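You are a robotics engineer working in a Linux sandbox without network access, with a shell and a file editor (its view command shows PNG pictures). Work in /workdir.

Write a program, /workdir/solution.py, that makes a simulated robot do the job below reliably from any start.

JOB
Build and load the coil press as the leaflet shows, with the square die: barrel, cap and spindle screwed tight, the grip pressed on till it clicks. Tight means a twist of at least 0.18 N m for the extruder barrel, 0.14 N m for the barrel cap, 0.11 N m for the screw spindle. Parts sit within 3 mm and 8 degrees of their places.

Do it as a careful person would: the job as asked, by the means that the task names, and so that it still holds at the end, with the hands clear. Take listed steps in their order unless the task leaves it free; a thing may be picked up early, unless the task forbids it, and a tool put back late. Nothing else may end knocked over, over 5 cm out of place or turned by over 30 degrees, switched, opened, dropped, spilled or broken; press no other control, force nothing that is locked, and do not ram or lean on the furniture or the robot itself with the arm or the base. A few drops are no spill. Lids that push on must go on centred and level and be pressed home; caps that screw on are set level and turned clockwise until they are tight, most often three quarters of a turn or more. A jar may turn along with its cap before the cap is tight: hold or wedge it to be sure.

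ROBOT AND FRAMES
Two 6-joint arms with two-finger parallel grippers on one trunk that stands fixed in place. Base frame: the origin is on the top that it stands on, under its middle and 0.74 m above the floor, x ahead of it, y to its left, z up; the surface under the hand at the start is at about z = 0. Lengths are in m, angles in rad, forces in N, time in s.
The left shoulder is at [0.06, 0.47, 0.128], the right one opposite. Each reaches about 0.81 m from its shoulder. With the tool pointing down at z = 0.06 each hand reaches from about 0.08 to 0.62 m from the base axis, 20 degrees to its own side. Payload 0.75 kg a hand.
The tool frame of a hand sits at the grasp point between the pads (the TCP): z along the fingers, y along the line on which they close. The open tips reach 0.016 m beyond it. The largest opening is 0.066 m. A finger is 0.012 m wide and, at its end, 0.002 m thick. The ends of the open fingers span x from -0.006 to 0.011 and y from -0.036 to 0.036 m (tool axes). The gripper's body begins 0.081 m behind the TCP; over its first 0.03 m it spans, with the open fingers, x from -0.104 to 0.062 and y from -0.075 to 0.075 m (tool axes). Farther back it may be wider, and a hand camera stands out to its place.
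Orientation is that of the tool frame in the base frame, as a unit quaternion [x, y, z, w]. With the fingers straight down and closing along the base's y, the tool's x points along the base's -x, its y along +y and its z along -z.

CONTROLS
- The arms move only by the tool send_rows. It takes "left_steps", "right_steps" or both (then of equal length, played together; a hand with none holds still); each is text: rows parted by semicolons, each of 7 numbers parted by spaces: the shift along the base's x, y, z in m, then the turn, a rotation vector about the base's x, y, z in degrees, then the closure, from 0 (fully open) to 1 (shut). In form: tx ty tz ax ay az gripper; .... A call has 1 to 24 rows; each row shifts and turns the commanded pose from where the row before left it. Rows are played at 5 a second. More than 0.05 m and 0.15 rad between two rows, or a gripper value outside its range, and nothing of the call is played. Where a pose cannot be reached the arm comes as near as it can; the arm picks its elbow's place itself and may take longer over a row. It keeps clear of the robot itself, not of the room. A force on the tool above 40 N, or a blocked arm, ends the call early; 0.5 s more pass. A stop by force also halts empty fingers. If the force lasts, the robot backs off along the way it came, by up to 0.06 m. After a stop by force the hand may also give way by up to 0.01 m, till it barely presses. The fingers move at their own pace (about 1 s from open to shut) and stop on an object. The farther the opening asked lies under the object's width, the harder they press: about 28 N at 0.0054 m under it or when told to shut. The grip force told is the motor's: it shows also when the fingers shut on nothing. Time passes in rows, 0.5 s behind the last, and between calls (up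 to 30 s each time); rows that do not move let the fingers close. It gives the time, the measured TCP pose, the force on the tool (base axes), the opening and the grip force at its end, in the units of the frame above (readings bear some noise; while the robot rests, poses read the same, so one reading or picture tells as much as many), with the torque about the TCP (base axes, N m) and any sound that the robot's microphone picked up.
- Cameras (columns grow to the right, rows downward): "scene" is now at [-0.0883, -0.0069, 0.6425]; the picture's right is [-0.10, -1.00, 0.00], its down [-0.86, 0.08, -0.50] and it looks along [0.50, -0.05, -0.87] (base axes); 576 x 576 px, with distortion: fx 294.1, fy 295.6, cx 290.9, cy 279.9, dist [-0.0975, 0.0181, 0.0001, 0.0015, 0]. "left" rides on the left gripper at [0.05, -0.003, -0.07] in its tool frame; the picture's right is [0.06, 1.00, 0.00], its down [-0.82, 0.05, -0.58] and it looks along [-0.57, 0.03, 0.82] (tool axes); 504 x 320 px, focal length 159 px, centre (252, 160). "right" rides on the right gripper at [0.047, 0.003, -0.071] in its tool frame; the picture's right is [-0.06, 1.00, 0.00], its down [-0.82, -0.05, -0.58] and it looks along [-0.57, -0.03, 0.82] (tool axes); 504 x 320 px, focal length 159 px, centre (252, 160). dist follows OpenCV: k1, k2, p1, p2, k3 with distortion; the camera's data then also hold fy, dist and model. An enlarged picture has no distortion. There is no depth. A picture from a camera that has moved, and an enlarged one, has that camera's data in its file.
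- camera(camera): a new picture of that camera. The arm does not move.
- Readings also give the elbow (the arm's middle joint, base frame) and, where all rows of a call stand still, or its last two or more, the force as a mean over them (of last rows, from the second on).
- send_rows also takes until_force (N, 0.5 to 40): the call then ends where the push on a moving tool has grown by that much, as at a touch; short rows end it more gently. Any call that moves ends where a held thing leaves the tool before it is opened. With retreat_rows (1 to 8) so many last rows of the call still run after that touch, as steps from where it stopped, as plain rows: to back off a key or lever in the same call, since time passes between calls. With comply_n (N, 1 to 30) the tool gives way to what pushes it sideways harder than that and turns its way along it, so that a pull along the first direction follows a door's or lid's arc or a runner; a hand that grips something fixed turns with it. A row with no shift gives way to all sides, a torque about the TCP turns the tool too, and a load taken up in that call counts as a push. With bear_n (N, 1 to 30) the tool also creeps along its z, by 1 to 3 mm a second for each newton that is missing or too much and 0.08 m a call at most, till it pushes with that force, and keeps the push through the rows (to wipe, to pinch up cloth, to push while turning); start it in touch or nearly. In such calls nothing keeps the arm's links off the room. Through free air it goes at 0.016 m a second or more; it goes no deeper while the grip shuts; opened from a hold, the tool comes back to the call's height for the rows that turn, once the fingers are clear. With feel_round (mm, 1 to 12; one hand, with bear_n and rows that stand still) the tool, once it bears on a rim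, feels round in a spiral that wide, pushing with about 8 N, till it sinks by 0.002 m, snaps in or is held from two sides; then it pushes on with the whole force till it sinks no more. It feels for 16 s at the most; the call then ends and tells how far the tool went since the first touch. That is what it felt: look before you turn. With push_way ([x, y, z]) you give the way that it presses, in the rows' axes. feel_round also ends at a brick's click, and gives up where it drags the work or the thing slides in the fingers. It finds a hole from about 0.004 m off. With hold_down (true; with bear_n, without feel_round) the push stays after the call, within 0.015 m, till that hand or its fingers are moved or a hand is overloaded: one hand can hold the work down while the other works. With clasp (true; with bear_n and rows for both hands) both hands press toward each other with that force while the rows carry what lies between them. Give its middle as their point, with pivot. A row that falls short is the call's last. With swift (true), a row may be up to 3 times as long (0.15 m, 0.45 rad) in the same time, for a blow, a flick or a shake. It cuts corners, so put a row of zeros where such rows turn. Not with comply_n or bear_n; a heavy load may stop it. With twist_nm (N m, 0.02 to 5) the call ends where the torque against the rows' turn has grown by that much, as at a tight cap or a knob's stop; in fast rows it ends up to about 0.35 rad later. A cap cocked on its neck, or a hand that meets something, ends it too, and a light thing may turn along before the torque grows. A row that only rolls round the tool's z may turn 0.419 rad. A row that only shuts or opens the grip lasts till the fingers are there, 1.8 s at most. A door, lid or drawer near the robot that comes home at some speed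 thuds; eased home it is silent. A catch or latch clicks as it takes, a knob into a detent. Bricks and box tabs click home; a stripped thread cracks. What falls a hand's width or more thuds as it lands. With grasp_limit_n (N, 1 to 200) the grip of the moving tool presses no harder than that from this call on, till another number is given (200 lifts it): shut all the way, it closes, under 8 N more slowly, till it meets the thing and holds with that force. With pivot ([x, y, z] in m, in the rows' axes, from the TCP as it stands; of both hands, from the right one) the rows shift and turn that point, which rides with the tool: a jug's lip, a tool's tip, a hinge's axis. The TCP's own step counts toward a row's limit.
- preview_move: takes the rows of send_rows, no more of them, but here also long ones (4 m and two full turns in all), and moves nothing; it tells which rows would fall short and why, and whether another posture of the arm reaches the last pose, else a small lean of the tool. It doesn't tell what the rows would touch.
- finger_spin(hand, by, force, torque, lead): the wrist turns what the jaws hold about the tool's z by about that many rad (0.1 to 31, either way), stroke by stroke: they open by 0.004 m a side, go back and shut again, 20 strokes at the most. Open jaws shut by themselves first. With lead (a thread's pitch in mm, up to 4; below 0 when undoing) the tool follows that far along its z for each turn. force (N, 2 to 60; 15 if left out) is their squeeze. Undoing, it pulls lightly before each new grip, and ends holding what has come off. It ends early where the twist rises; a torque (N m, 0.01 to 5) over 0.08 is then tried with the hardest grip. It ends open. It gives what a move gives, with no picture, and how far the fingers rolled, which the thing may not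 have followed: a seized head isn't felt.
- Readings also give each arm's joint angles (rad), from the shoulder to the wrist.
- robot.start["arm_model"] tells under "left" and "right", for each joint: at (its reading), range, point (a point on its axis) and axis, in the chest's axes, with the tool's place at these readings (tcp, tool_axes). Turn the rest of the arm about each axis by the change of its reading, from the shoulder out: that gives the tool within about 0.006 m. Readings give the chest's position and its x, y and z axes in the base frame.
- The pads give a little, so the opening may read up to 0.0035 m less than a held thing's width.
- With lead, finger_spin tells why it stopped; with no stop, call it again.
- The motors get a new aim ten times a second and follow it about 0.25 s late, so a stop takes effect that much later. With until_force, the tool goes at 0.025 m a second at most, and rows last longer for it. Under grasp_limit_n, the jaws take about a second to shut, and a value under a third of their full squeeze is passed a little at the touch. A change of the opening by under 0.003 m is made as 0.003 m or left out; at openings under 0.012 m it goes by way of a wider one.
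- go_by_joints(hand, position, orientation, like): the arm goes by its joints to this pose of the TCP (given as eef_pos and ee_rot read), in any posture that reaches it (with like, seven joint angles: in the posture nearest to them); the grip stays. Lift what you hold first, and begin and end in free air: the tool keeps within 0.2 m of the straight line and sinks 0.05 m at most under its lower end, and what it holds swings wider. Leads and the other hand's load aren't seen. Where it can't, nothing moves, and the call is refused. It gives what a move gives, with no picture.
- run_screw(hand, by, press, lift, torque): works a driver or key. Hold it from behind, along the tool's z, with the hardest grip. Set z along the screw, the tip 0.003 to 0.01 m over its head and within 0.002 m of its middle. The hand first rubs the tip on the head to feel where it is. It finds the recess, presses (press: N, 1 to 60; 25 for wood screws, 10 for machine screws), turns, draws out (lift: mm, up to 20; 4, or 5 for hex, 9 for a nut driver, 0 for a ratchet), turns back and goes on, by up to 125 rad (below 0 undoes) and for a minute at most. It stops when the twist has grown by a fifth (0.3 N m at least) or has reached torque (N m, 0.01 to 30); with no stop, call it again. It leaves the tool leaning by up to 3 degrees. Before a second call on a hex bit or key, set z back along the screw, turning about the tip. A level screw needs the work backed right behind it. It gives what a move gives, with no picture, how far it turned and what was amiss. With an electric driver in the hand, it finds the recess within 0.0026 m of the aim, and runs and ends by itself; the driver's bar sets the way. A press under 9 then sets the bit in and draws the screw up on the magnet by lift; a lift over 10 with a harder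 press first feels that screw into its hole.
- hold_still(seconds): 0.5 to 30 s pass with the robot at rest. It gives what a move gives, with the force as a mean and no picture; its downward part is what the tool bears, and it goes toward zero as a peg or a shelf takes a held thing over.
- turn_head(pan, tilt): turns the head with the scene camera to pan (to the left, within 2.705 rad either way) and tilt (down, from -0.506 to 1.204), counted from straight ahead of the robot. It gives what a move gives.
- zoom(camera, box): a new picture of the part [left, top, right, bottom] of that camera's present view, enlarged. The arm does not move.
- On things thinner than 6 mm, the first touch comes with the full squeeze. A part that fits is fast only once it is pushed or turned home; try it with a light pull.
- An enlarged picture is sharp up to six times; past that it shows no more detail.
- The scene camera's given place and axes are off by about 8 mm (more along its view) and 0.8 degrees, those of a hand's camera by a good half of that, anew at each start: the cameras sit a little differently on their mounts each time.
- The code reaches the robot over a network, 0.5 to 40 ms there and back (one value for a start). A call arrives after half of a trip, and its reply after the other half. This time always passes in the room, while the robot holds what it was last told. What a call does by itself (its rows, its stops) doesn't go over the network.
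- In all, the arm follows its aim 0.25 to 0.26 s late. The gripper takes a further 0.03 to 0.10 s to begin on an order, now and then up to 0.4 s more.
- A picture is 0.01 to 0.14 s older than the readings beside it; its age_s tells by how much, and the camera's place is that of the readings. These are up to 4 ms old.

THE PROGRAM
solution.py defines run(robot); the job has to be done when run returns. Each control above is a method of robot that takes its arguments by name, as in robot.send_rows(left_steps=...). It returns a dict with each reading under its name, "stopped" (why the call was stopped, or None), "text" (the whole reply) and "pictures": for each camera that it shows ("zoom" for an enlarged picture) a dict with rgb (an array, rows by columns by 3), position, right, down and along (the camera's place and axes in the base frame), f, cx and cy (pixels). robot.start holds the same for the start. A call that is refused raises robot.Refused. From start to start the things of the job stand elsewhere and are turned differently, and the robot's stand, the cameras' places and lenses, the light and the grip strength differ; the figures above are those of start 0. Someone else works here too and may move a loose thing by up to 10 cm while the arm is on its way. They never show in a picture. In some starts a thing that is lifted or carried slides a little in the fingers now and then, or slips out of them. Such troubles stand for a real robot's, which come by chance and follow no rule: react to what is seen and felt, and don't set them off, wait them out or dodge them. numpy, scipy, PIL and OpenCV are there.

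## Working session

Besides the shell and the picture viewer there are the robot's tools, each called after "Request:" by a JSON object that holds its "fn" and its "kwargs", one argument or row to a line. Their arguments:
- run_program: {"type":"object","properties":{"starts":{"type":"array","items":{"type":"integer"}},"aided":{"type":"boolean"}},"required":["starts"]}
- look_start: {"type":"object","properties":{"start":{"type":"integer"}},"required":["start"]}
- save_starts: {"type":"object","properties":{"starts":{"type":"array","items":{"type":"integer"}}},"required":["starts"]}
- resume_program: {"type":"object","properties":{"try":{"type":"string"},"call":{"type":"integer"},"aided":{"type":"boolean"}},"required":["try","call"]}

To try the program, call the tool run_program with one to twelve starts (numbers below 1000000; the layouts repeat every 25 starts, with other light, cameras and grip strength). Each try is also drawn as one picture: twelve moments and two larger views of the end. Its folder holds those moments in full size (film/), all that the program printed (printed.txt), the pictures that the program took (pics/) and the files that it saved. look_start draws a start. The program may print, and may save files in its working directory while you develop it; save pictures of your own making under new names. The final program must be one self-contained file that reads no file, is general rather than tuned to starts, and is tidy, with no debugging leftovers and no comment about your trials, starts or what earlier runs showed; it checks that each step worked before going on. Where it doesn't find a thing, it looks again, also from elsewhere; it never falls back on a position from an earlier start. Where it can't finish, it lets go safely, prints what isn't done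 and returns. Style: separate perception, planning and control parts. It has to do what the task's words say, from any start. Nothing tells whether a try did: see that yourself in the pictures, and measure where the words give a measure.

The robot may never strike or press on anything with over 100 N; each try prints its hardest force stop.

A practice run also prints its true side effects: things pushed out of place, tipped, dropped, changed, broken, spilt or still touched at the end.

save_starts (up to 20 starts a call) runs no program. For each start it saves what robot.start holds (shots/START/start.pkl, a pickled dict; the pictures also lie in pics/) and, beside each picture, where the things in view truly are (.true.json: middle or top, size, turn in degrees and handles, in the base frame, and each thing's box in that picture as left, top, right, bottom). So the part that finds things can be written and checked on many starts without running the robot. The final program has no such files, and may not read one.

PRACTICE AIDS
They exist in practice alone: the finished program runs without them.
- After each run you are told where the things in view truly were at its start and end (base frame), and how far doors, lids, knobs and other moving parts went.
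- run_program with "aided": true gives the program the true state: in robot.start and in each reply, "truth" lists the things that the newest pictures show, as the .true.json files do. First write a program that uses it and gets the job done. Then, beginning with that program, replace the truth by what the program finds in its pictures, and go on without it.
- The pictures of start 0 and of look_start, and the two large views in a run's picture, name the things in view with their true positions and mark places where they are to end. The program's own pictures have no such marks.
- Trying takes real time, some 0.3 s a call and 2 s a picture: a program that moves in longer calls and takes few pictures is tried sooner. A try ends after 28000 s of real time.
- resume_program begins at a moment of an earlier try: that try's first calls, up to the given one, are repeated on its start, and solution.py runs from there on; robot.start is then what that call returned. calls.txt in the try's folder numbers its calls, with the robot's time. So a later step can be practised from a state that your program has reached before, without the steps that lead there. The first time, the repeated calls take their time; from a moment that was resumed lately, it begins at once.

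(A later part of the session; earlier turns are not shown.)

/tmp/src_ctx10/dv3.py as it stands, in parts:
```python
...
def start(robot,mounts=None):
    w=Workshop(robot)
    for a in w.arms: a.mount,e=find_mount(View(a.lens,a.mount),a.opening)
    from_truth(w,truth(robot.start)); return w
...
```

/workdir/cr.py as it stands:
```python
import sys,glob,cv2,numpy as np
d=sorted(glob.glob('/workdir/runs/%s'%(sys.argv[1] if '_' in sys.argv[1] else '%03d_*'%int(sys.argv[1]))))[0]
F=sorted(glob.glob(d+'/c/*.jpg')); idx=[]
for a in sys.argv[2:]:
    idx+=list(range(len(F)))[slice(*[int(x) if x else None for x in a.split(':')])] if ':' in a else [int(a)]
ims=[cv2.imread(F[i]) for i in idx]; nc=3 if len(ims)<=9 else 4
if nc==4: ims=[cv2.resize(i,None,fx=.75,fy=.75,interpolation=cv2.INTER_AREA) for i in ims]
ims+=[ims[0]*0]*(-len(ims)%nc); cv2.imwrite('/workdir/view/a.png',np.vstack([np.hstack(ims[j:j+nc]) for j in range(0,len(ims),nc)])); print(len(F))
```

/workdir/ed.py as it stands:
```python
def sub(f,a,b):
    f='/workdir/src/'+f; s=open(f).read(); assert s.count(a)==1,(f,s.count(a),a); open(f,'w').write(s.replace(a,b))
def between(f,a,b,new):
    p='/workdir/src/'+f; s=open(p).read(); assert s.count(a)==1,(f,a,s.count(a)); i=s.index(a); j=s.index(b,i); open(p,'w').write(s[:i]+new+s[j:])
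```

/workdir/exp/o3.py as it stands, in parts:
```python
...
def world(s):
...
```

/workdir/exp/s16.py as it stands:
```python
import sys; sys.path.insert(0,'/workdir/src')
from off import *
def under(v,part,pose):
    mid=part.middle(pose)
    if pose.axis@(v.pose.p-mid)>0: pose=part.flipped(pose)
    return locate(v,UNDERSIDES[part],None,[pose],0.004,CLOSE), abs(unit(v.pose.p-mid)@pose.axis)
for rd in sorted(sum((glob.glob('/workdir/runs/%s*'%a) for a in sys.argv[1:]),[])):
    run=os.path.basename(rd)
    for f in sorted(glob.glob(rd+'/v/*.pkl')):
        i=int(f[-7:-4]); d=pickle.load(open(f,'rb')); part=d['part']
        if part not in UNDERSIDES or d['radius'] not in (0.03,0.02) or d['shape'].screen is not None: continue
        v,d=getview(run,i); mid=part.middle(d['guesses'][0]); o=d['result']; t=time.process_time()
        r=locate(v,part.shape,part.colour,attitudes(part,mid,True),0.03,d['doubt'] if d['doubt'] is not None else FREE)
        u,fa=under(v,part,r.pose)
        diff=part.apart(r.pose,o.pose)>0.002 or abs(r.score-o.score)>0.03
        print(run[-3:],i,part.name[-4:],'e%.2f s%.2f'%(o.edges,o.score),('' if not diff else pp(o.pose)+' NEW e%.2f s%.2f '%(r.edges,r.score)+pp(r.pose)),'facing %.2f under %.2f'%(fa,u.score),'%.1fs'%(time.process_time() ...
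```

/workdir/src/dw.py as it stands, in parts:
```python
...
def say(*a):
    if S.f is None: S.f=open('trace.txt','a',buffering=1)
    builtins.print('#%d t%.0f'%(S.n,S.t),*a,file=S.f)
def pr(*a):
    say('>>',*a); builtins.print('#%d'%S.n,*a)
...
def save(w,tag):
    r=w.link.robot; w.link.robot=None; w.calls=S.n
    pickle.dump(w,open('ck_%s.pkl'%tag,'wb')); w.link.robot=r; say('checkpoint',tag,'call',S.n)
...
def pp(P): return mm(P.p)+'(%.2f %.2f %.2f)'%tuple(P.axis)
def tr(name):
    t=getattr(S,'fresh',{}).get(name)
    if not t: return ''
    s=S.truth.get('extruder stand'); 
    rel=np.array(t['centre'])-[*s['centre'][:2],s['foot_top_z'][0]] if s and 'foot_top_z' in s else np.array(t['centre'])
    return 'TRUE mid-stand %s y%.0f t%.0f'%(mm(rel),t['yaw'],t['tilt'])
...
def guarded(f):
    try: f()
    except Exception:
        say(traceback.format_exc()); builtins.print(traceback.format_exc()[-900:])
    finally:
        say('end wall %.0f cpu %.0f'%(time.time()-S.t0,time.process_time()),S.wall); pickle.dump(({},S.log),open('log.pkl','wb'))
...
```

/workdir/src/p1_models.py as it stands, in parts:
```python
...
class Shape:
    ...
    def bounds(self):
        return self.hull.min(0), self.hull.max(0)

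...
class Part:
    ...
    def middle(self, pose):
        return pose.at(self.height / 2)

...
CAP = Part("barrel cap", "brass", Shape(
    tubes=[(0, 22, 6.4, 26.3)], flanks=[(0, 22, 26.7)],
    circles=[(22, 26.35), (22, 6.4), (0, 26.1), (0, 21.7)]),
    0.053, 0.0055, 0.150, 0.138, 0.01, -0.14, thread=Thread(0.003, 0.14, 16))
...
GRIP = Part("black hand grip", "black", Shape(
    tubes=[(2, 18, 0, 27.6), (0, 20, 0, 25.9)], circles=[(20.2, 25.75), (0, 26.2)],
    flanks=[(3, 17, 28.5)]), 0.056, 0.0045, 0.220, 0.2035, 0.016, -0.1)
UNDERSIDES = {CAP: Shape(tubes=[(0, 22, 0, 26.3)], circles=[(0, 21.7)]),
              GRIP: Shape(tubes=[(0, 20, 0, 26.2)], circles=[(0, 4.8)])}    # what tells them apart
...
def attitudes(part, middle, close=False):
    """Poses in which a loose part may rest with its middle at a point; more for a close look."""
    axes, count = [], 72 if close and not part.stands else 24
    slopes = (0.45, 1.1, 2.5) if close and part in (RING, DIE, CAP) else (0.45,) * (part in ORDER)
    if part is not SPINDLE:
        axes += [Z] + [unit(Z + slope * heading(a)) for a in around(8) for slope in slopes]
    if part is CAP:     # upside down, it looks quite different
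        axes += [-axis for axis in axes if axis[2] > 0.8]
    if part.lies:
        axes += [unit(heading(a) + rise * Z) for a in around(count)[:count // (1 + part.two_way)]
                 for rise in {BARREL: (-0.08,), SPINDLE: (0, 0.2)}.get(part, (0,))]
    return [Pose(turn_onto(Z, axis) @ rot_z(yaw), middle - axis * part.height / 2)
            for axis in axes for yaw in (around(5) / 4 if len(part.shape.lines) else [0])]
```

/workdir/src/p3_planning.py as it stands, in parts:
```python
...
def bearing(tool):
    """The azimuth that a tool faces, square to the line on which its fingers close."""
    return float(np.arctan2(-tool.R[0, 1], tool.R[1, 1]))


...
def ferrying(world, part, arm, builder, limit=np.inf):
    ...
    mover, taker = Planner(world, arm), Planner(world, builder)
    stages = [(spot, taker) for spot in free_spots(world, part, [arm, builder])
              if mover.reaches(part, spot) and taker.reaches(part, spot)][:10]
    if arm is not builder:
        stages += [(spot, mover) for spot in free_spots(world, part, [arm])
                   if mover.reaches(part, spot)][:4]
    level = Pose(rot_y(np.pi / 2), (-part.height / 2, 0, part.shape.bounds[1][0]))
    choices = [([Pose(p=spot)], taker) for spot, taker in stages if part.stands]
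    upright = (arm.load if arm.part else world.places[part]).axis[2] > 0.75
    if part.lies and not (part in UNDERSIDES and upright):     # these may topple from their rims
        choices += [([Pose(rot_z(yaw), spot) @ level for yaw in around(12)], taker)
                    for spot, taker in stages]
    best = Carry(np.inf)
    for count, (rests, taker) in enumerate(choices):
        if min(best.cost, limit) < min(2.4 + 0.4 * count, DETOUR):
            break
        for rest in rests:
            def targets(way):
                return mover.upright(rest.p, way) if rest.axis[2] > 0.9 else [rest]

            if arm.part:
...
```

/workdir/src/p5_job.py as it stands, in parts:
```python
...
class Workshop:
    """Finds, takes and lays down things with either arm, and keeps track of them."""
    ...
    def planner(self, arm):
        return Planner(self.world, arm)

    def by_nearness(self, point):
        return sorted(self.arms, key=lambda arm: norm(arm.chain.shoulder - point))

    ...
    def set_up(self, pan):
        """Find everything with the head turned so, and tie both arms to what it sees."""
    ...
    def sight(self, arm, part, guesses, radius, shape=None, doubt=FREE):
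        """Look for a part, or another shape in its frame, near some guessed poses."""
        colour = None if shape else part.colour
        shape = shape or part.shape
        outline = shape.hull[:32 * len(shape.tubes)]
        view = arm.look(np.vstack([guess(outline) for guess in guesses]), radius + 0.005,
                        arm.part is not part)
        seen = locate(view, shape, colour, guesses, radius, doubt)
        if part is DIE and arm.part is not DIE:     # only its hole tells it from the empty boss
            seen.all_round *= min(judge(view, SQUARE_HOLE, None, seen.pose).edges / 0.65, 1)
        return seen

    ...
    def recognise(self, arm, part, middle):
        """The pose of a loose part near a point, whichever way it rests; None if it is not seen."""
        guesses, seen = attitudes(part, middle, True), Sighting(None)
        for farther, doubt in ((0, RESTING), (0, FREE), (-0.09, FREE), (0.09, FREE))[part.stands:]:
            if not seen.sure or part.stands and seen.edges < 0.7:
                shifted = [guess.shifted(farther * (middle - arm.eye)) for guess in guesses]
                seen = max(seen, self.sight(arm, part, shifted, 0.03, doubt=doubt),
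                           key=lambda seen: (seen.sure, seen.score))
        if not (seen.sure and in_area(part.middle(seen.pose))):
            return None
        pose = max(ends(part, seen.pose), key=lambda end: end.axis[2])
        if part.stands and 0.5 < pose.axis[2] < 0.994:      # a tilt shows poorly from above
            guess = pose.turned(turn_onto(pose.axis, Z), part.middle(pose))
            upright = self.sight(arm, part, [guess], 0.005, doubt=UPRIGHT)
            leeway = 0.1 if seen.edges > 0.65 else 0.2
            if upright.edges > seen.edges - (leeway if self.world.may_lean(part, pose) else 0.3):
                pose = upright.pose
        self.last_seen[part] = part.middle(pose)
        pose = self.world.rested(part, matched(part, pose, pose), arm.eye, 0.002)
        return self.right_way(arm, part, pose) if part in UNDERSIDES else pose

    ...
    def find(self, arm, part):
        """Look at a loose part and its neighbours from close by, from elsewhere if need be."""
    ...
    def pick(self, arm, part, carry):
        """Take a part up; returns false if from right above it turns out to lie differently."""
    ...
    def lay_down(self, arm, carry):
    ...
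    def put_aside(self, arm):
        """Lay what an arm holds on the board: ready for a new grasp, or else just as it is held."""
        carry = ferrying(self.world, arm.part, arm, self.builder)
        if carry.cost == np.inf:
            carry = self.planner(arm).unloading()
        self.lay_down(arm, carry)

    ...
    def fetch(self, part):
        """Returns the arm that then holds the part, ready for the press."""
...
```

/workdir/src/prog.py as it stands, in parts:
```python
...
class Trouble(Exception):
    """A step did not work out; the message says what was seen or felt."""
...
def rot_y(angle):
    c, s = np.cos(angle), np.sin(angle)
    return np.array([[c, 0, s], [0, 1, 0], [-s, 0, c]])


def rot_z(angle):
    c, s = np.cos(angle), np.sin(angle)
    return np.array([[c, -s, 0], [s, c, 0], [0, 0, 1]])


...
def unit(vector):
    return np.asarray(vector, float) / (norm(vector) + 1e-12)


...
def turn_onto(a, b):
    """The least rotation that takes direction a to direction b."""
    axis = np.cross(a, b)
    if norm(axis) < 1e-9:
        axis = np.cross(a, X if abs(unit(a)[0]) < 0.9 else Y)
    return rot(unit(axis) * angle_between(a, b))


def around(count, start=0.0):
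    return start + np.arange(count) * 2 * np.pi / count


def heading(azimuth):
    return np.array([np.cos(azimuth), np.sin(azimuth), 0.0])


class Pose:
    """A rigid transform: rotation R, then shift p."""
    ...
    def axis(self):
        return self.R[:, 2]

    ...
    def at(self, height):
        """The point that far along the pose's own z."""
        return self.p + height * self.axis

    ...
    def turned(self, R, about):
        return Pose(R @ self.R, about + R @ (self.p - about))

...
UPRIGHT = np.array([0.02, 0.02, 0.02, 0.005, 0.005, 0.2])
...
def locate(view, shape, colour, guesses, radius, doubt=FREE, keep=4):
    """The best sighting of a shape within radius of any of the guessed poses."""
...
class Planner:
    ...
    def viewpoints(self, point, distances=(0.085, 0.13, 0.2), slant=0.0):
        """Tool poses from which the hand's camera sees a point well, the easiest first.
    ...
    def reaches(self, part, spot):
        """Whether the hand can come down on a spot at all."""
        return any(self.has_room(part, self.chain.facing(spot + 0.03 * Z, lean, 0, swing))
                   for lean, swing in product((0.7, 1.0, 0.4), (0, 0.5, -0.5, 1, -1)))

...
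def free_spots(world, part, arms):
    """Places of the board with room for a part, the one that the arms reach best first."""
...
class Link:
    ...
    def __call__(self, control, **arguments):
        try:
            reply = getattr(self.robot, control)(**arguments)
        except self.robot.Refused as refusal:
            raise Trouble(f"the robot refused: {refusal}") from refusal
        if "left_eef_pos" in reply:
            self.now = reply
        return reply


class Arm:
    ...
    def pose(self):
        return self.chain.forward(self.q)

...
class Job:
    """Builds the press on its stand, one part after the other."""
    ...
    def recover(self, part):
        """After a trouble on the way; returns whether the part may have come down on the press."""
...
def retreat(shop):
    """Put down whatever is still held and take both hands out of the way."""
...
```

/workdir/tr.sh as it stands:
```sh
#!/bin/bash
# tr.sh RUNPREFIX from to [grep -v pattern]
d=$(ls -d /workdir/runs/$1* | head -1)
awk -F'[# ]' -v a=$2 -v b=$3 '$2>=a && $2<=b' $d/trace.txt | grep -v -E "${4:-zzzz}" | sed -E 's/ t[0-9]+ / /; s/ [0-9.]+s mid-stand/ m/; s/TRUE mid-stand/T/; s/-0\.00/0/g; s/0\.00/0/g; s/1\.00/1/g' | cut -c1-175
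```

```bash
cd /workdir && cat > /tmp/e.py <<'E'
from ed import *
sub('p1_models.py','''        axes += [unit(heading(a) + rise * Z) for a in around(count)[:count // (1 + part.two_way)]
''','''        alike = part.two_way or part is GRIP    # both ends have one outline
        axes += [unit(heading(a) + rise * Z) for a in around(count)[:count // (1 + alike)]
''')
sub('p5_job.py','''            guess = pose.turned(turn_onto(pose.axis, Z), part.middle(pose))
            upright = self.sight(arm, part, [guess], 0.005, doubt=UPRIGHT)
''','''            guesses = [pose.turned(turn_onto(pose.axis, Z), pose.at(share * part.height))
                       for share in (0.5, 1)]
            upright = self.sight(arm, part, guesses, 0.005, doubt=UPRIGHT)
''')
sub('p5_job.py','''        seen = locate(view, shape, colour, guesses, radius, doubt)
''','''        seen = locate(view, shape, colour, guesses, radius, doubt, 6 if part in UNDERSIDES else 4)
''')
E
PYTHONPATH=. python /tmp/e.py; python build.py; sed -i "s/else FREE)/else FREE,6)/" exp/s16.py;  OMP_NUM_THREADS=1 python exp/s16.py 063 060 | grep "NEW"
cat > src/flip.py <<'E'
"""Practice: put the cap and the grip on edge or upside down, then let the program fetch them."""
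from dw import *
def rests(part,spot,how):
    if how=='edge':
        level=Pose(rot_y(np.pi/2),(-part.height/2,0,part.shape.bounds[1][0]))
        return [Pose(rot_z(y),spot)@level for y in around(12)]
    return [Pose(rot_z(y),spot)@Pose(rot_y(np.pi),part.height*Z) for y in around(18)]
def move(shop,part,how,rng):
    w=shop.world
    for arm in shop.by_nearness(w.places[part].p):
      if not shop.planner(arm).viewpoints(w.places[part].p): continue
      for _ in range(3):
        shop.find(arm,part)
        if how=='down' and w.places[part].axis[2]<-.9: return
        pl=shop.planner(arm)
        spots=[s for s in free_spots(w,part,[arm]) if pl.reaches(part,s)][:6]
        T=[r for s in spots for r in rests(part,s,how)]; T=[T[i] for i in rng.permutation(len(T))[:16]]
        carry=pl.carry(part,w.places[part],lambda way:T if way.axis[2]<0.9 else [])
        say('flip carry',carry.cost)
        if carry.cost==np.inf: break
        if shop.pick(arm,part,carry):
            shop.lay_down(arm,carry); shop.laid_down=[]; return
    raise Trouble('no carry')
def go(robot):
    def f():
        shop=Workshop(robot); shop.set_up(0); job=Job(shop)
        rng=np.random.default_rng(int(abs(robot.start['left_eef_pos'][0])*1e4))
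        for part in (GRIP,CAP):
            try:
                pr('FLIP',part.name); move(shop,part,'edge',rng)
                if rng.random()<.6: move(shop,part,'down',rng)
            except Trouble as e: pr('flip trouble',e); job.recover(part)
            pr('now',pp(shop.world.places.get(part,Pose()))); shop.world.places.pop(part,None); save(shop,part.name[-3:])
            for _ in range(8):
                try:
                    arm=shop.fetch(part); pr('FETCHED',pp(arm.load),tr(part.name)); shop.put_aside(arm); break
                except Trouble as e: pr('Trouble',e); job.recover(part)
        retreat(shop)
    guarded(f)
E
printf "import sys; sys.path.insert(0,'/workdir/src')\nimport flip\ndef run(robot): flip.go(robot)\n" > solution.py
```

```text
244 143 grip e0.69 s0.66 [517.1 224.5 21.6](-0.18 0.12 0.98) NEW e0.69 s0.58 [517.1 224.4 21.6](-0.18 0.12 0.98) facing 0.98 under 0.05 0.2s
326 109 grip e0.63 s0.61 [490.7 233.5 22.3](-0.08 0.03 1.00) NEW e0.70 s0.66 [491.7 233.2 21.4](-0.12 0.04 0.99) facing 0.98 under 0.34 0.2s
342 126 grip e0.73 s0.69 [627.8 199.5 15.7](-0.01 -0.00 1.00) NEW e0.73 s0.64 [627.8 199.5 15.7](-0.01 -0.00 1.00) facing 0.92 under 0.25 0.2s
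365 111 grip e0.78 s0.57 [569.7 280.4 12.6](-0.02 0.30 0.95) NEW e0.78 s0.65 [569.7 280.4 12.6](-0.02 0.30 0.95) facing 0.86 under 0.08 0.2s
309 80  cap e0.83 s0.85 [431.2 14.7 12.0](-0.03 -0.04 1.00) NEW e0.83 s0.75 [431.2 14.6 12.0](-0.03 -0.03 1.00) facing 0.98 under 0.14 0.3s
309 109 grip e0.72 s0.70 [592.7 235.6 14.9](0.00 0.01 1.00) NEW e0.74 s0.74 [592.9 236.1 14.5](-0.01 -0.01 1.00) facing 0.97 under 0.18 0.2s
309 114 grip e0.64 s0.61 [437.7 13.1 29.7](-0.16 -0.26 0.95) NEW e0.62 s0.57 [435.8 8.1 27.9](-0.07 0.13 0.99) facing 0.95 under 0.11 0.2s
309 115 grip e0.40 s0.30 [429.2 13.1 26.3](0.27 -0.21 0.94) NEW e0.35 s0.26 [426.9 5.1 19.0](0.29 0.27 0.92) facing 0.86 under 0.08 0.2s
309 118 grip e0.44 s0.24 [421.5 24.6 38.5](0.31 0.32 0.89) NEW e0.39 s0.32 [445.4 11.2 53.3](-0.87 0.48 0.04) facing 0.25 under 0.99 0.2s
309 119 grip e0.42 s0.26 [418.7 12.5 36.1](-0.04 0.49 0.87) NEW e0.43 s0.28 [420.4 3.2 59.0](0.75 0.66 0.03) facing 0.71 under 0.35 0.2s
309 120 grip e0.30 s0.24 [424.8 30.5 18.2](0.02 0.51 0.86) NEW e0.37 s0.26 [425.7 21.5 44.1](0.54 0.84 -0.03) facing 0.86 under 0.50 0.2s
339 111 grip e0.67 s0.65 [536.3 210.1 21.4](-0.18 0.10 0.98) NEW e0.72 s0.70 [538.0 209.6 20.4](-0.25 0.11 0.96) facing 0.98 under 0.07 0.2s
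400 115 grip e0.66 s0.62 [406.8 11.4 23.1](0.02 -0.33 0.94) NEW e0.64 s0.62 [405.6 5.7 22.6](0.12 0.03 0.99) facing 0.98 under 0.22 0.2s
403 135 grip e0.71 s0.68 [532.8 202.0 22.5](-0.14 0.16 0.98) NEW e0.66 s0.64 [533.0 202.6 22.7](-0.16 0.13 0.98) facing 0.98 under 0.06 0.2s
403 140 grip e0.53 s0.49 [437.1 14.6 21.6](0.35 -0.03 0.94) NEW e0.65 s0.62 [437.8 13.3 29.6](-0.06 0.00 1.00) facing 0.99 under 0.31 0.2s
411 129 grip e0.45 s0.31 [627.6 272.2 29.1](0.01 0.19 0.98) NEW e0.37 s0.30 [614.1 273.3 34.0](0.19 0.16 0.97) facing 0.53 under 0.29 0.2s
416 116 grip e0.86 s0.80 [644.1 183.0 12.6](0.34 -0.00 0.94) NEW e0.87 s0.75 [644.0 183.1 12.8](0.34 -0.01 0.94) facing 0.75 under 0.13 0.2s
416 123 grip e0.44 s0.39 [412.0 1.4 18.8](0.18 0.26 0.95) NEW e0.45 s0.41 [410.3 3.8 20.7](0.38 -0.14 0.91) facing 0.94 under 0.26 0.2s
418 96 grip e0.82 s0.82 [454.1 258.0 14.1](-0.02 0.40 0.92) NEW e0.82 s0.79 [454.1 258.0 14.1](-0.02 0.40 0.92) facing 0.93 under 0.11 0.2s
422 108 grip e0.49 s0.46 [419.5 9.7 28.7](0.23 -0.16 0.96) NEW e0.55 s0.52 [424.0 7.0 27.7](-0.00 -0.00 1.00) facing 0.99 under 0.08 0.4s
```

Request:
{"fn": "run_program", "kwargs": {
  "starts": [426,427,428,429],
  "aided": true
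}}

```text
start 426: the program ran to its end; ended at 665 s after 247 calls; force stops 0; side effects: none; picture: runs/066_start426/film.png
truly, at the start (base frame, m): extruder stand middle [0.53, -0.075, 0.046], turned 90.0 degrees; sealing ring middle [0.49, -0.345, 0.023], turned 90.0 degrees; square die middle [0.58, -0.295, 0.023], turned 90.0 degrees; terracotta clay plug middle [0.393, -0.024, 0.024], turned 56.0 degrees; white clay plug middle [0.508, 0.122, 0.024], turned -123.0 degrees; extruder piston middle [0.399, 0.106, 0.022], turned 154.0 degrees; extruder barrel middle [0.399, -0.265, 0.036], turned -172.0 degrees; barrel cap middle [0.667, 0.171, 0.011], turned 81.0 degrees; screw spindle middle [0.618, 0.256, 0.021], turned 129.0 degrees; black hand grip middle [0.49, 0.22, 0.022], turned -23.0 degrees; coil press leaflet middle [0.213, -0.087, 0.133], turned 90.0 degrees; strap die middle [0.58, -0.225, 0.023], turned 90.0 degrees; coil press ware board middle [0.51, -0.075, 0.02], turned 90.0 degrees; round die middle [0.58, -0.365, 0.023], turned 90.0 degrees; teal t-shirt middle [0.382, 0.415, 0.035], its own corners (two of the hem, then the upper outer ends) [[0.462, 0.409, 0.002], [0.383, 0.389, 0.001], [0.364, 0.513, 0.001], [0.442, 0.342, 0.003]], the middle of its top edge [0.289, 0.467, 0.002], 18% lying open; blue towel middle [0.323, -0.541, 0.019], its own corners [[0.266, -0.623, 0.001], [0.216, -0.476, 0.002], [0.312, -0.466, 0.029], [0.437, -0.581, 0.001]], 25% lying open
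truly, at the end (base frame, m): extruder stand middle [0.526, -0.073, 0.046], turned 91.0 degrees; sealing ring middle [0.489, -0.344, 0.023], turned 91.0 degrees; square die middle [0.578, -0.293, 0.023], turned 91.0 degrees; terracotta clay plug middle [0.389, -0.024, 0.024], turned 56.0 degrees; white clay plug middle [0.503, 0.123, 0.024], turned -123.0 degrees; extruder piston middle [0.394, 0.106, 0.022], turned 154.0 degrees; extruder barrel middle [0.398, -0.271, 0.035], turned -108.0 degrees; barrel cap middle [0.535, 0.19, 0.023], turned 162.0 degrees; screw spindle middle [0.605, 0.268, 0.02], turned 134.0 degrees; black hand grip middle [0.42, -0.369, 0.022], turned -126.0 degrees; blue towel middle [0.323, -0.541, 0.019], its own corners [[0.266, -0.623, 0.001], [0.216, -0.476, 0.002], [0.312, -0.466, 0.029], [0.437, -0.581, 0.001]], 25% lying open; teal t-shirt middle [0.382, 0.415, 0.035], its own corners (two of the hem, then the upper outer ends) [[0.462, 0.409, 0.002], [0.383, 0.389, 0.001], [0.364, 0.513, 0.001], [0.442, 0.342, 0.003]], the middle of its top edge [0.289, 0.467, 0.002], 18% lying open; folded teal t-shirt middle [0.545, 0.668, 0.031], turned 91.0 degrees; folded teal t-shirt middle [0.537, 0.663, 0.01], turned 89.0 degrees; round die middle [0.579, -0.363, 0.023], turned 91.0 degrees
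#63 FLIP black hand grip
#87 now [473.6 73.3 39.0](-1.00 -0.00 -0.00)
#141 FETCHED [425.8 -91.6 55.3](-0.00 0.00 1.00) TRUE mid-stand [-112.0 -18.0 54.0] y-111 t0
#148 FLIP barrel cap
#203 now [544.4 191.3 38.1](0.01 -0.01 -1.00)
#217 Trouble no hand can take the barrel cap as it lies
#221 Trouble no hand can take the barrel cap as it lies
#225 Trouble no hand can take the barrel cap as it lies
#229 Trouble no hand can take the barrel cap as it lies
#233 Trouble no hand can take the barrel cap as it lies
#237 Trouble no hand can take the barrel cap as it lies
#241 Trouble no hand can take the barrel cap as it lies
#245 Trouble no hand can take the barrel cap as it lies

start 427: the program ran to its end; ended at 1052 s after 363 calls; force stops 0; side effects: none; picture: runs/066_start427/film.png
truly, at the start (base frame, m): extruder stand middle [0.53, -0.075, 0.046], turned 90.0 degrees; sealing ring middle [0.49, -0.345, 0.023], turned 90.0 degrees; square die middle [0.58, -0.295, 0.023], turned 90.0 degrees; terracotta clay plug middle [0.674, 0.051, 0.012], turned 25.0 degrees; white clay plug middle [0.403, -0.118, 0.024], turned 106.0 degrees; extruder piston middle [0.609, 0.042, 0.022], turned -149.0 degrees; extruder barrel middle [0.388, -0.328, 0.035], turned 101.0 degrees; barrel cap middle [0.481, 0.144, 0.023], turned 107.0 degrees; screw spindle middle [0.522, 0.29, 0.018], turned 60.0 degrees; black hand grip middle [0.628, 0.271, 0.02], turned -41.0 degrees; coil press leaflet middle [0.244, -0.032, 0.133], turned 93.0 degrees; folded teal t-shirt middle [0.546, 0.668, 0.031], turned 91.0 degrees; folded teal t-shirt middle [0.537, 0.663, 0.01], turned 89.0 degrees; teal t-shirt middle [0.382, 0.415, 0.035], its own corners (two of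 the hem, then the upper outer ends) [[0.462, 0.409, 0.002], [0.383, 0.389, 0.001], [0.364, 0.513, 0.001], [0.442, 0.341, 0.003]], the middle of its top edge [0.289, 0.467, 0.002], 18% lying open; coil press ware board middle [0.51, -0.075, 0.02], turned 90.0 degrees; strap die middle [0.58, -0.225, 0.023], turned 90.0 degrees
truly, at the end (base frame, m): extruder stand middle [0.53, -0.075, 0.046], turned 90.0 degrees; sealing ring middle [0.49, -0.345, 0.023], turned 90.0 degrees; square die middle [0.58, -0.295, 0.023], turned 90.0 degrees; terracotta clay plug middle [0.674, 0.051, 0.012], turned 25.0 degrees; white clay plug middle [0.403, -0.118, 0.024], turned 106.0 degrees; extruder piston middle [0.609, 0.042, 0.022], turned -149.0 degrees; extruder barrel middle [0.388, -0.329, 0.035], turned 101.0 degrees; barrel cap middle [0.417, 0.144, 0.023], turned 176.0 degrees; screw spindle middle [0.521, 0.29, 0.018], turned 68.0 degrees; black hand grip middle [0.526, 0.203, 0.022], turned 65.0 degrees; blue towel middle [0.322, -0.541, 0.019], its own corners [[0.266, -0.623, 0.001], [0.216, -0.476, 0.002], [0.312, -0.466, 0.029], [0.437, -0.581, 0.001]], 25% lying open; teal t-shirt middle [0.382, 0.415, 0.035], its own corners (two of the hem, then the upper outer ends) [[0.462, 0.409, 0.002], [0.383, 0.389, 0.001], [0.364, 0.513, 0.001], [0.442, 0.341, 0.003]], the middle of its top edge [0.289, 0.467, 0.002], 18% lying open; folded teal t-shirt middle [0.546, 0.668, 0.031], turned 91.0 degrees; folded teal t-shirt middle [0.537, 0.663, 0.01], turned 89.0 degrees; round die middle [0.58, -0.365, 0.023], turned 90.0 degrees
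#63 FLIP black hand grip
#112 now [522.6 213.6 35.4](0.01 -0.00 -1.00)
#127 Trouble no hand can take the black hand grip as it lies
#133 Trouble no hand can take the black hand grip as it lies
#139 Trouble no hand can take the black hand grip as it lies
#145 Trouble no hand can take the black hand grip as it lies
#151 Trouble no hand can take the black hand grip as it lies
#158 Trouble no hand can take the black hand grip as it lies
#164 Trouble no hand can take the black hand grip as it lies
#170 Trouble no hand can take the black hand grip as it lies
#170 FLIP barrel cap
#220 now [419.4 153.9 35.1](-0.00 -0.01 -1.00)
#242 Trouble no hand can take the barrel cap as it lies
#259 Trouble no hand can take the barrel cap as it lies
#276 Trouble no hand can take the barrel cap as it lies
#293 Trouble no hand can take the barrel cap as it lies
#310 Trouble no hand can take the barrel cap as it lies
#327 Trouble no hand can take the barrel cap as it lies
#344 Trouble no hand can take the barrel cap as it lies
#361 Trouble no hand can take the barrel cap as it lies

start 428: the program ran to its end; ended at 745 s after 276 calls; force stops 1, the hardest at 40 N; side effects: none; picture: runs/066_start428/film.png
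truly, at the start (base frame, m): extruder stand middle [0.531, -0.074, 0.046], turned 88.0 degrees; sealing ring middle [0.482, -0.342, 0.023], turned 88.0 degrees; square die middle [0.574, -0.295, 0.023], turned 88.0 degrees; terracotta clay plug middle [0.598, 0.073, 0.024], turned -154.0 degrees; white clay plug middle [0.43, 0.003, 0.024], turned 11.0 degrees; extruder piston middle [0.424, 0.062, 0.022], turned 95.0 degrees; extruder barrel middle [0.374, -0.285, 0.033], turned 148.0 degrees; barrel cap middle [0.499, 0.068, 0.023], turned 78.0 degrees; screw spindle middle [0.59, 0.272, 0.017], turned 106.0 degrees; black hand grip middle [0.529, 0.195, 0.022], turned -36.0 degrees; coil press leaflet middle [0.231, -0.064, 0.133], turned 88.0 degrees; coil press ware board middle [0.511, -0.073, 0.02], turned 88.0 degrees; strap die middle [0.576, -0.225, 0.023], turned 88.0 degrees; teal t-shirt middle [0.382, 0.415, 0.035], its own corners (two of the hem, then the upper outer ends) [[0.462, 0.409, 0.002], [0.383, 0.389, 0.001], [0.364, 0.513, 0.001], [0.442, 0.341, 0.003]], the middle of its top edge [0.289, 0.467, 0.002], 18% lying open; blue towel middle [0.322, -0.541, 0.019], its own corners [[0.266, -0.623, 0.001], [0.216, -0.476, 0.002], [0.312, -0.466, 0.029], [0.437, -0.581, 0.001]], 25% lying open
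truly, at the end (base frame, m): extruder stand middle [0.531, -0.074, 0.046], turned 88.0 degrees; sealing ring middle [0.482, -0.342, 0.023], turned 88.0 degrees; square die middle [0.574, -0.295, 0.023], turned 88.0 degrees; terracotta clay plug middle [0.598, 0.073, 0.024], turned -154.0 degrees; white clay plug middle [0.43, 0.003, 0.024], turned 11.0 degrees; extruder piston middle [0.424, 0.062, 0.022], turned 95.0 degrees; extruder barrel middle [0.345, -0.341, 0.03], turned -99.0 degrees; barrel cap middle [0.41, -0.264, 0.023], turned -13.0 degrees; screw spindle middle [0.591, 0.273, 0.017], turned 67.0 degrees; black hand grip middle [0.416, -0.373, 0.022], turned -88.0 degrees; blue towel middle [0.322, -0.541, 0.019], its own corners [[0.266, -0.623, 0.001], [0.216, -0.476, 0.002], [0.312, -0.466, 0.029], [0.437, -0.581, 0.001]], 25% lying open; teal t-shirt middle [0.382, 0.415, 0.035], its own corners (two of the hem, then the upper outer ends) [[0.462, 0.409, 0.002], [0.383, 0.389, 0.001], [0.364, 0.513, 0.001], [0.442, 0.341, 0.003]], the middle of its top edge [0.289, 0.467, 0.002], 18% lying open; folded teal t-shirt middle [0.546, 0.668, 0.031], turned 91.0 degrees; folded teal t-shirt middle [0.537, 0.663, 0.01], turned 89.0 degrees; round die middle [0.571, -0.365, 0.023], turned 88.0 degrees
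#64 FLIP black hand grip
#82 flip trouble stopped in row 5 (left hand): the held thing left the tool; the commanded pose is now the measured one
#83 Trouble: the black hand grip slipped out of the fingers.
#83 now [0.0 0.0 0.0](0.00 0.00 1.00)
#115 Trouble the black hand grip is not where it was seen
#138 Trouble the black hand grip does not lie as it was seen
#187 FETCHED [427.2 -62.4 53.0](-0.01 -0.01 1.00) TRUE mid-stand [-110.0 6.0 51.0] y-64 t1
#194 FLIP barrel cap
#219 now [472.2 127.6 40.6](-0.00 1.00 -0.01)
#268 FETCHED [424.9 -59.2 50.3](0.01 -0.02 1.00) TRUE mid-stand [-111.0 8.0 49.0] y-14 t1

start 429: the program ran to its end; ended at 738 s after 234 calls; force stops 0; side effects: none; picture: runs/066_start429/film.png
truly, at the start (base frame, m): extruder stand middle [0.547, -0.071, 0.046], turned 91.0 degrees; sealing ring middle [0.512, -0.342, 0.023], turned 91.0 degrees; square die middle [0.601, -0.29, 0.023], turned 91.0 degrees; terracotta clay plug middle [0.435, -0.033, 0.024], turned 168.0 degrees; white clay plug middle [0.61, 0.038, 0.024], turned 93.0 degrees; extruder piston middle [0.538, 0.117, 0.022], turned -100.0 degrees; extruder barrel middle [0.368, -0.244, 0.025], turned -171.0 degrees; barrel cap middle [0.415, 0.087, 0.023], turned 151.0 degrees; screw spindle middle [0.341, 0.164, 0.012], turned -111.0 degrees; black hand grip middle [0.594, 0.261, 0.022], turned 106.0 degrees; coil press leaflet middle [0.233, -0.094, 0.133], turned 91.0 degrees; coil press ware board middle [0.527, -0.072, 0.02], turned 91.0 degrees; strap die middle [0.599, -0.22, 0.023], turned 91.0 degrees; teal t-shirt middle [0.382, 0.415, 0.035], its own corners (two of the hem, then the upper outer ends) [[0.462, 0.409, 0.002], [0.383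, 0.389, 0.001], [0.364, 0.513, 0.001], [0.442, 0.341, 0.003]], the middle of its top edge [0.289, 0.467, 0.002], 18% lying open; round die middle [0.602, -0.36, 0.023], turned 91.0 degrees; blue towel middle [0.322, -0.541, 0.019], its own corners [[0.266, -0.623, 0.001], [0.216, -0.476, 0.002], [0.312, -0.466, 0.029], [0.437, -0.581, 0.001]], 25% lying open
truly, at the end (base frame, m): extruder stand middle [0.547, -0.071, 0.046], turned 91.0 degrees; sealing ring middle [0.512, -0.342, 0.023], turned 91.0 degrees; square die middle [0.601, -0.29, 0.023], turned 91.0 degrees; terracotta clay plug middle [0.435, -0.033, 0.024], turned 168.0 degrees; white clay plug middle [0.61, 0.038, 0.024], turned 93.0 degrees; extruder piston middle [0.538, 0.117, 0.022], turned -100.0 degrees; extruder barrel middle [0.368, -0.244, 0.025], turned -171.0 degrees; barrel cap middle [0.534, 0.229, 0.023], turned 177.0 degrees; screw spindle middle [0.341, 0.164, 0.012], turned -111.0 degrees; black hand grip middle [0.437, -0.113, 0.04], turned 58.0 degrees; blue towel middle [0.322, -0.541, 0.019], its own corners [[0.266, -0.623, 0.001], [0.216, -0.476, 0.002], [0.312, -0.466, 0.029], [0.437, -0.581, 0.001]], 25% lying open; teal t-shirt middle [0.382, 0.415, 0.035], its own corners (two of the hem, then the upper outer ends) [[0.462, 0.409, 0.002], [0.383, 0.389, 0.001], [0.364, 0.513, 0.001], [0.442, 0.341, 0.003]], the middle of its top edge [0.289, 0.467, 0.002], 18% lying open; folded teal t-shirt middle [0.546, 0.668, 0.031], turned 91.0 degrees; folded teal t-shirt middle [0.537, 0.663, 0.01], turned 89.0 degrees
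#65 FLIP black hand grip
#116 now [478.2 123.6 34.8](0.00 -0.00 -1.00)
#166 FETCHED [535.2 229.2 75.0](-0.01 -1.00 -0.01) TRUE mid-stand [-11.0 295.0 65.0] y180 t90
#173 FLIP barrel cap
#185 flip trouble no carry
#185 now [422.2 84.1 13.8](0.00 -0.00 1.00)
#226 FETCHED [540.7 226.9 49.1](-0.01 0.00 1.00) TRUE mid-stand [-11.0 303.0 46.0] y174 t1
```

```bash
cd /workdir && cat > /tmp/e.py <<'E'
from ed import *
sub('p3_planning.py','''    upright = (arm.load if arm.part else world.places[part]).axis[2] > 0.75
''','''    upright = arm.held.axis[2] < -0.3 if arm.part else world.places[part].axis[2] > 0.75
''')
sub('p3_planning.py','''                return mover.upright(rest.p, way) if rest.axis[2] > 0.9 else [rest]
''','''                if rest.axis[2] > 0.9:
                    return mover.upright(rest.p, way)
                return [rest @ Pose(rot_z(turn - bearing(way))) for turn in around(2)]
''')
E
PYTHONPATH=. python /tmp/e.py; python build.py; ./tr.sh 066_start428 64 200 | grep -v "place \|delivery\|foot" | cut -c1-190; tail -42 /tmp/b0.txt | awk '{ if (substr($9,2)+0<0.5) print }'; wc -l /tmp/b0.txt
```

```text
#64  c13 r stand [532.8 -69.0 12.8](0 0 1) e0.77 c0.77 s0.55 d [0.4 -0.1 0.2] 0.6s
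#64 by stand True
#64 calibrated right [-0.14  0.04 -0.19  1.26 -0.8  -4.  ] [4.1 3.1 -0.8]
#64 checkpoint setup call 64
#64 >> FLIP black hand grip
#70  c14 l ck hand grip [525.5 202.0 25.5](-0.18 0.01 0.98) e0.72 c0.98 s0.68 d [9.6 6.1 -4.6] m [-12.8 267.9 23.3] T [-2.0 269.0 10.0] y-36 t0
#71  c15 l ck hand grip [527.1 200.7 19.2](0 0 1) e0.56 c0.97 s0.53 d [3.4 -1.4 -6.1] m [-9.4 266.5 17.2] T [-2.0 269.0 10.0] y-36 t0
#72  c16 l ck hand grip [527.2 204.5 34.0](0.05 0.01 -1) e0.30 c1 s0.27 d [-1.2 4.6 -0.0] m [-8.7 270.4 12.0] T [-2.0 269.0 10.0] y-36 t0
#72 flip carry 1.0904062186195274
#72 PICK l black hand grip cost 1.1 lean 40 tool [ 0.64  0.09 -0.77] -> [534.6 207.5 39.6](0 1 0)
#75  c17 l ck hand grip [524.8 202.0 12.8](0.01 0 1) e0.79 c1 s0.78 d [-4.0 2.0 -1.3] m [-11.6 267.8 10.7] T [-2.0 269.0 10.0] y-36 t0
#78 shut 200 op 54.6 F 33
#80  c18 l ck hand grip [526.2 200.0 51.1](0 -0.01 1) e0.79 c1 s0.52 d [0.8 0.8 -1.7] m [-10.3 265.8 49.1] T [-1.0 267.0 50.0] y-36 t0
#80 held [11.1 -0.1 22.4](-0.64 -0.01 -0.77) op 0.0546
#80 picked held [11.1 -0.1 22.4](-0.64 -0.01 -0.77) op 0.0546
#80 LAY l black hand grip [534.6 207.5 39.6](0 1 0)
#82 STOP stopped in row 5 (left hand): the held thing left the tool; the commanded pose is now the measured one
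#82 >> flip trouble stopped in row 5 (left hand): the held thing left the tool; the commanded pose is now the measured one
#83 >> Trouble: the black hand grip slipped out of the fingers.
#83 >> now [0.0 0.0 0.0](0 0 1)
#83 checkpoint rip call 83
#83 SEARCH black hand grip
#90 survey 59.5s
#94  c19 l ck hand grip [479.9 229.9 41.6](0.34 0 0.94) e0.60 c0.91 s0.57 d [8.1 13.6 11.4] m [-53.2 295.8 39.0] T [-38.0 310.0 23.0] y37 t32
#95  c20 l ck hand grip [479.7 229.9 42.0](0.35 0.03 0.94) e0.56 c0.92 s0.51 d [8.8 16.9 -1.9] m [-53.3 295.9 39.4] T [-38.0 310.0 23.0] y37 t32
#96  c21 l ck hand grip [480.4 234.9 34.7](0.31 -0.10 0.94) e0.57 c0.91 s0.55 d [7.5 14.4 18.1] m [-52.9 299.7 32.1] T [-38.0 310.0 23.0] y37 t32
#97  c22 l ck hand grip [487.7 232.5 39.2](0 0 1) e0.36 c0.87 s0.29 d [4.5 2.5 -1.8] m [-48.7 298.3 37.2] T [-38.0 310.0 23.0] y37 t32
#98  c23 l ck hand grip [498.7 243.4 35.6](-0.16 -0.04 -0.99) e0.25 c1 s0.24 d [5.4 1.5 1.8] m [-39.4 308.8 13.8] T [-38.0 310.0 23.0] y37 t32
#99  c24 l wooden block [442.5 213.4 10.8](0.02 0.01 1) e0.79 c0.85 s0.63 d [-8.1 -4.0 0.6] 0.4s
#99   ferry left 3.6 s cost 2.2
#99 PICK l black hand grip cost 2.2 lean 40 tool [-0.32 -0.56 -0.77] -> [424.4 -58.6 12.0](0 0 1)
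#104  c25 l ck hand grip [494.4 243.9 27.2](-0.01 0.04 1) e0.37 c1 s0.34 d [2.7 2.8 13.2] m [-42.1 310.1 25.2] T [-38.0 310.0 23.0] y37 t32
#105  c26 l ck hand grip [496.7 229.0 44.7](0.06 1 -0.03) e0.74 c0.96 s0.71 d [5.7 -2.5 20.4] m [-39.1 304.8 32.4] T [-38.0 310.0 23.0] y37 t32
#106  c27 l ck hand grip [493.8 246.0 40.6](-0.04 -1 0.01) e0.30 c1 s0.28 d [-2.0 1.3 -0.9] m [-43.0 301.9 28.7] T [-38.0 310.0 23.0] y37 t32
#106 lies otherwise
#106   ferry left 2.9 s cost 2.5
#106 PICK l black hand grip cost 2.5 lean 46 tool [-0.23 -0.71 -0.67] -> [424.4 -58.6 12.0](0 0 1)
#111  c28 l ck hand grip [491.9 225.8 37.7](0.08 1 -0.03) e0.28 c1 s0.30 d [-2.8 1.1 -4.1] m [-43.8 301.6 25.5] T [-38.0 310.0 23.0] y37 t32
#112  c29 l ck hand grip [490.5 239.3 37.5](0.39 0.18 0.90) e0.76 c0.95 s0.73 d [-1.0 6.4 4.9] m [-42.0 307.0 34.5] T [-38.0 310.0 23.0] y37 t32
#113  c30 l ck hand grip [496.2 242.3 36.8](0 0 1) e0.59 c0.89 s0.51 d [1.8 1.2 0.3] m [-40.2 308.1 34.8] T [-38.0 310.0 23.0] y37 t32
#114  c31 l ck hand grip [495.5 244.1 31.7](0.03 -0.02 -1) e0.24 c1 s0.22 d [4.0 4.6 -2.3] m [-40.7 309.7 9.7] T [-38.0 310.0 23.0] y37 t32
#114 lies otherwise
#115 >> Trouble the black hand grip is not where it was seen
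#115 SEARCH black hand grip
#123 survey 53.8s
#127  c32 l ck hand grip [480.1 231.4 40.9](0.32 0.02 0.95) e0.59 c0.92 s0.57 d [7.9 7.6 10.4] m [-53.1 297.5 38.4] T [-38.0 310.0 23.0] y37 t32
#128  c33 l ck hand grip [479.7 231.6 40.8](0.32 0.02 0.95) e0.62 c0.93 s0.60 d [8.5 10.8 -3.4] m [-53.5 297.6 38.3] T [-38.0 310.0 23.0] y37 t32
#129  c34 l ck hand grip [484.4 238.7 25.7](0.46 0.12 0.88) e0.59 c0.87 s0.47 d [12.8 12.8 8.1] m [-47.4 305.8 22.5] T [-38.0 310.0 23.0] y37 t32
#130  c35 l ck hand grip [486.9 234.1 36.7](0 0 1) e0.36 c0.88 s0.29 d [4.0 2.3 -3.6] m [-49.5 299.9 34.7] T [-38.0 310.0 23.0] y37 t32
#131  c36 l ck hand grip [495.1 242.9 37.1](-0.08 0.04 -1) e0.26 c1 s0.26 d [4.0 2.3 3.2] m [-42.1 309.1 15.2] T [-38.0 310.0 23.0] y37 t32
#132  c37 l wooden block [442.1 213.5 10.8](0.02 0.02 1) e0.77 c0.85 s0.65 d [-0.5 0.4 -0.9] 0.4s
#132   ferry left 4.0 s cost 2.2
#132 PICK l black hand grip cost 2.2 lean 40 tool [ 0.32  0.56 -0.77] -> [424.4 -58.6 12.0](0 0 1)
#135  c38 l ck hand grip [489.3 246.8 9.3](0.09 -0.02 1) e0.36 c1 s0.36 d [-0.0 5.6 -4.8] m [-46.2 312.4 7.2] T [-38.0 310.0 23.0] y37 t32
#136  c39 l ck hand grip [481.7 238.0 25.1](0.73 0.69 -0.04) e0.40 c0.82 s0.32 d [-1.4 3.8 0.8] m [-47.5 310.6 12.8] T [-38.0 310.0 23.0] y37 t32
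#137  c40 l ck hand grip [506.5 221.6 7.0](-0.69 0.72 -0.03) e0.42 c0.92 s0.38 d [13.3 -5.7 -23.5] m [-36.8 294.7 -5.3] T [-38.0 310.0 23.0] y37 t32
#138  c41 l ck hand grip [484.0 240.7 20.2](0.43 0.04 0.90) e0.46 c0.90 s0.37 d [-6.0 -6.5 11.5] m [-48.2 306.9 17.3] T [-38.0 310.0 23.0] y37 t32
#138 >> Trouble the black hand grip does not lie as it was seen
#138 SEARCH black hand grip
#146 survey 55.1s
#150  c42 l ck hand grip [480.7 230.8 39.2](0.31 0 0.95) e0.58 c0.92 s0.56 d [8.6 14.3 9.0] m [-52.7 296.6 36.8] T [-38.0 310.0 23.0] y37 t32
#151  c43 l ck hand grip [479.9 231.3 40.2](0.33 -0.01 0.95) e0.63 c0.93 s0.61 d [8.8 17.9 -3.7] m [-53.3 297.1 37.7] T [-38.0 310.0 23.0] y37 t32
#152  c44 l ck hand grip [484.1 236.3 30.9](0.51 0.19 0.84) e0.80 c0.86 s0.73 d [13.1 18.7 13.2] m [-47.3 304.1 27.3] T [-38.0 310.0 23.0] y37 t32
#153  c45 l ck hand grip [491.3 235.9 13.9](0 0 1) e0.43 c0.88 s0.35 d [2.2 -2.3 -15.4] m [-45.1 301.7 11.9] T [-38.0 310.0 23.0] y37 t32
#154  c46 l ck hand grip [503.8 245.2 48.0](-0.59 -0.27 -0.76) e0.40 c1 s0.37 d [8.4 3.2 3.9] m [-38.5 308.3 28.3] T [-38.0 310.0 23.0] y37 t32
#155  c47 l wooden block [442.5 213.8 11.3](0.02 0.01 1) e0.76 c0.81 s0.62 d [0.2 0.4 -0.4] 0.4s
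#155   ferry left 2.7 s cost 2.2
#155 PICK l black hand grip cost 2.2 lean 40 tool [ 0.12  0.04 -0.99] -> [424.4 -58.6 12.0](0 0 1)
#158  c48 l ck hand grip [483.6 238.0 29.0](0.50 0.18 0.85) e0.84 c1 s0.81 d [-1.0 0.5 1.1] m [-47.8 305.6 25.5] T [-38.0 310.0 23.0] y37 t32
#161 shut 200 op 54.6 F 33
#163  c49 l ck hand grip [484.4 238.6 67.5](0.50 0.18 0.85) e0.79 c1 s0.54 d [1.4 0.3 -1.5] m [-47.1 306.3 64.0] T [-38.0 310.0 62.0] y37 t32
#163 held [10.5 -0.0 22.2](-0.64 0 -0.77) op 0.0546
#163 picked held [10.5 -0.0 22.2](-0.64 0 -0.77) op 0.0546
#163 LAY l black hand grip [424.4 -58.6 12.0](0 0 1)
#166  c50 l ck hand grip [424.1 -59.6 52.9](0.01 -0.02 1) e0.74 c1 s0.52 d [-0.2 0.2 -1.5] m [-112.2 6.0 50.9] T [-111.0 6.0 51.0] y-64 t2
#166 held [11.9 -0.3 23.0](-0.66 0.01 -0.75) op 0.0548
#176  c51 r ck hand grip [425.0 -60.9 15.6](0 -0.05 1) e0.73 c0.65 s0.54 d [-0.6 -2.5 3.2] m [-111.5 4.4 13.6] T [-111.0 6.0 10.0] y-64 t0
#177  c52 r ck hand grip [430.0 -63.6 35.5](-0.01 0.04 -1) e0.07 c1 s0.06 d [4.7 -2.4 1.5] m [-106.5 2.7 13.5] T [-111.0 6.0 10.0] y-64 t0
#178  c53 r te clay plug [435.4 10.3 12.6](0 -0.01 1) e0.87 c0.87 s0.67 d [1.2 -0.6 0.7] m [-101.0 76.0 12.6] T [-101.0 77.0 12.0] y11 t0
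#178 PICK r black hand grip cost 1.0 lean 52 tool [-0.14  0.78 -0.62] -> [536.4 -65.8 232.0](0 0 1)
#181  c54 r ck hand grip [426.3 -63.5 13.5](0 -0.01 1) e0.85 c1 s0.82 d [1.1 -2.9 -0.5] m [-110.1 2.2 11.5] T [-111.0 6.0 10.0] y-64 t0
#185 shut 200 op 54.8 F 33
#187  c55 r ck hand grip [427.2 -62.4 53.0](-0.01 -0.01 1) e0.76 c1 s0.46 d [0.4 0.9 -2.0] m [-109.3 3.3 51.0] T [-110.0 6.0 51.0] y-64 t1
#187 held [14.6 -0.1 21.4](-0.78 0 -0.62) op 0.0548
#187 picked held [14.6 -0.1 21.4](-0.78 0 -0.62) op 0.0548
#187 >> FETCHED [427.2 -62.4 53.0](-0.01 -0.01 1) T [-110.0 6.0 51.0] y-64 t1
#187   ferry right 2.0 s cost 2.2
#187 LAY r black hand grip [413.4 -358.4 12.0](0 0 1)
#190  c56 r ck hand grip [413.8 -360.4 53.0](0 0 1) e0.73 c1 s0.44 d [0.2 0.1 -0.0] m [-122.6 -294.5 51.0] T [-125.0 -289.0 52.0] y-76 t1
#190 held [14.6 -0.3 21.5](-0.78 0 -0.62) op 0.0548
#192 STOP stopped in row 4 (right hand): the force on the tool passed its limit at 40 N (the readings are from after the
#194 >> FLIP barrel cap
72 /tmp/b0.txt
```

```bash
cd /workdir && python cr.py 066_start428 19 20 21 22 25 26 28 29 38 39 44 48; grep -n -A3 "#190\|#192" runs/066_start428/trace.txt | cut -c1-300 | head -20
```

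```text
75
178:#190 t539  c56 r ck hand grip [413.8 -360.4 53.0](0.00 0.00 1.00) e0.73 c1.00 s0.44 d [0.2 0.1 -0.0] 0.3s mid-stand [-122.6 -294.5 51.0] TRUE mid-stand [-125.0 -289.0 52.0] y-76 t1
179:#190 t539 held [14.6 -0.3 21.5](-0.78 0.00 -0.62) op 0.0548
180:#192 t542 STOP stopped in row 4 (right hand): the force on the tool passed its limit at 40 N (the readings are from after the
181-#194 t544 >> FLIP barrel cap
182-#201 t564  c57 l barrel cap [499.6 72.4 12.1](0.02 0.01 1.00) e0.85 c0.98 s0.87 d [-3.2 -2.8 0.9] 0.5s mid-stand [-36.6 138.4 11.1] TRUE mid-stand [-32.0 142.0 11.0] y78 t0
183-#202 t564  c58 l barrel cap [493.5 70.1 37.4](0.32 0.07 -0.95) e0.32 c1.00 s0.25 d [-2.9 -1.8 3.9] 0.1s mid-stand [-39.4 136.6 15.0] TRUE mid-stand [-32.0 142.0 11.0] y78 t0
```

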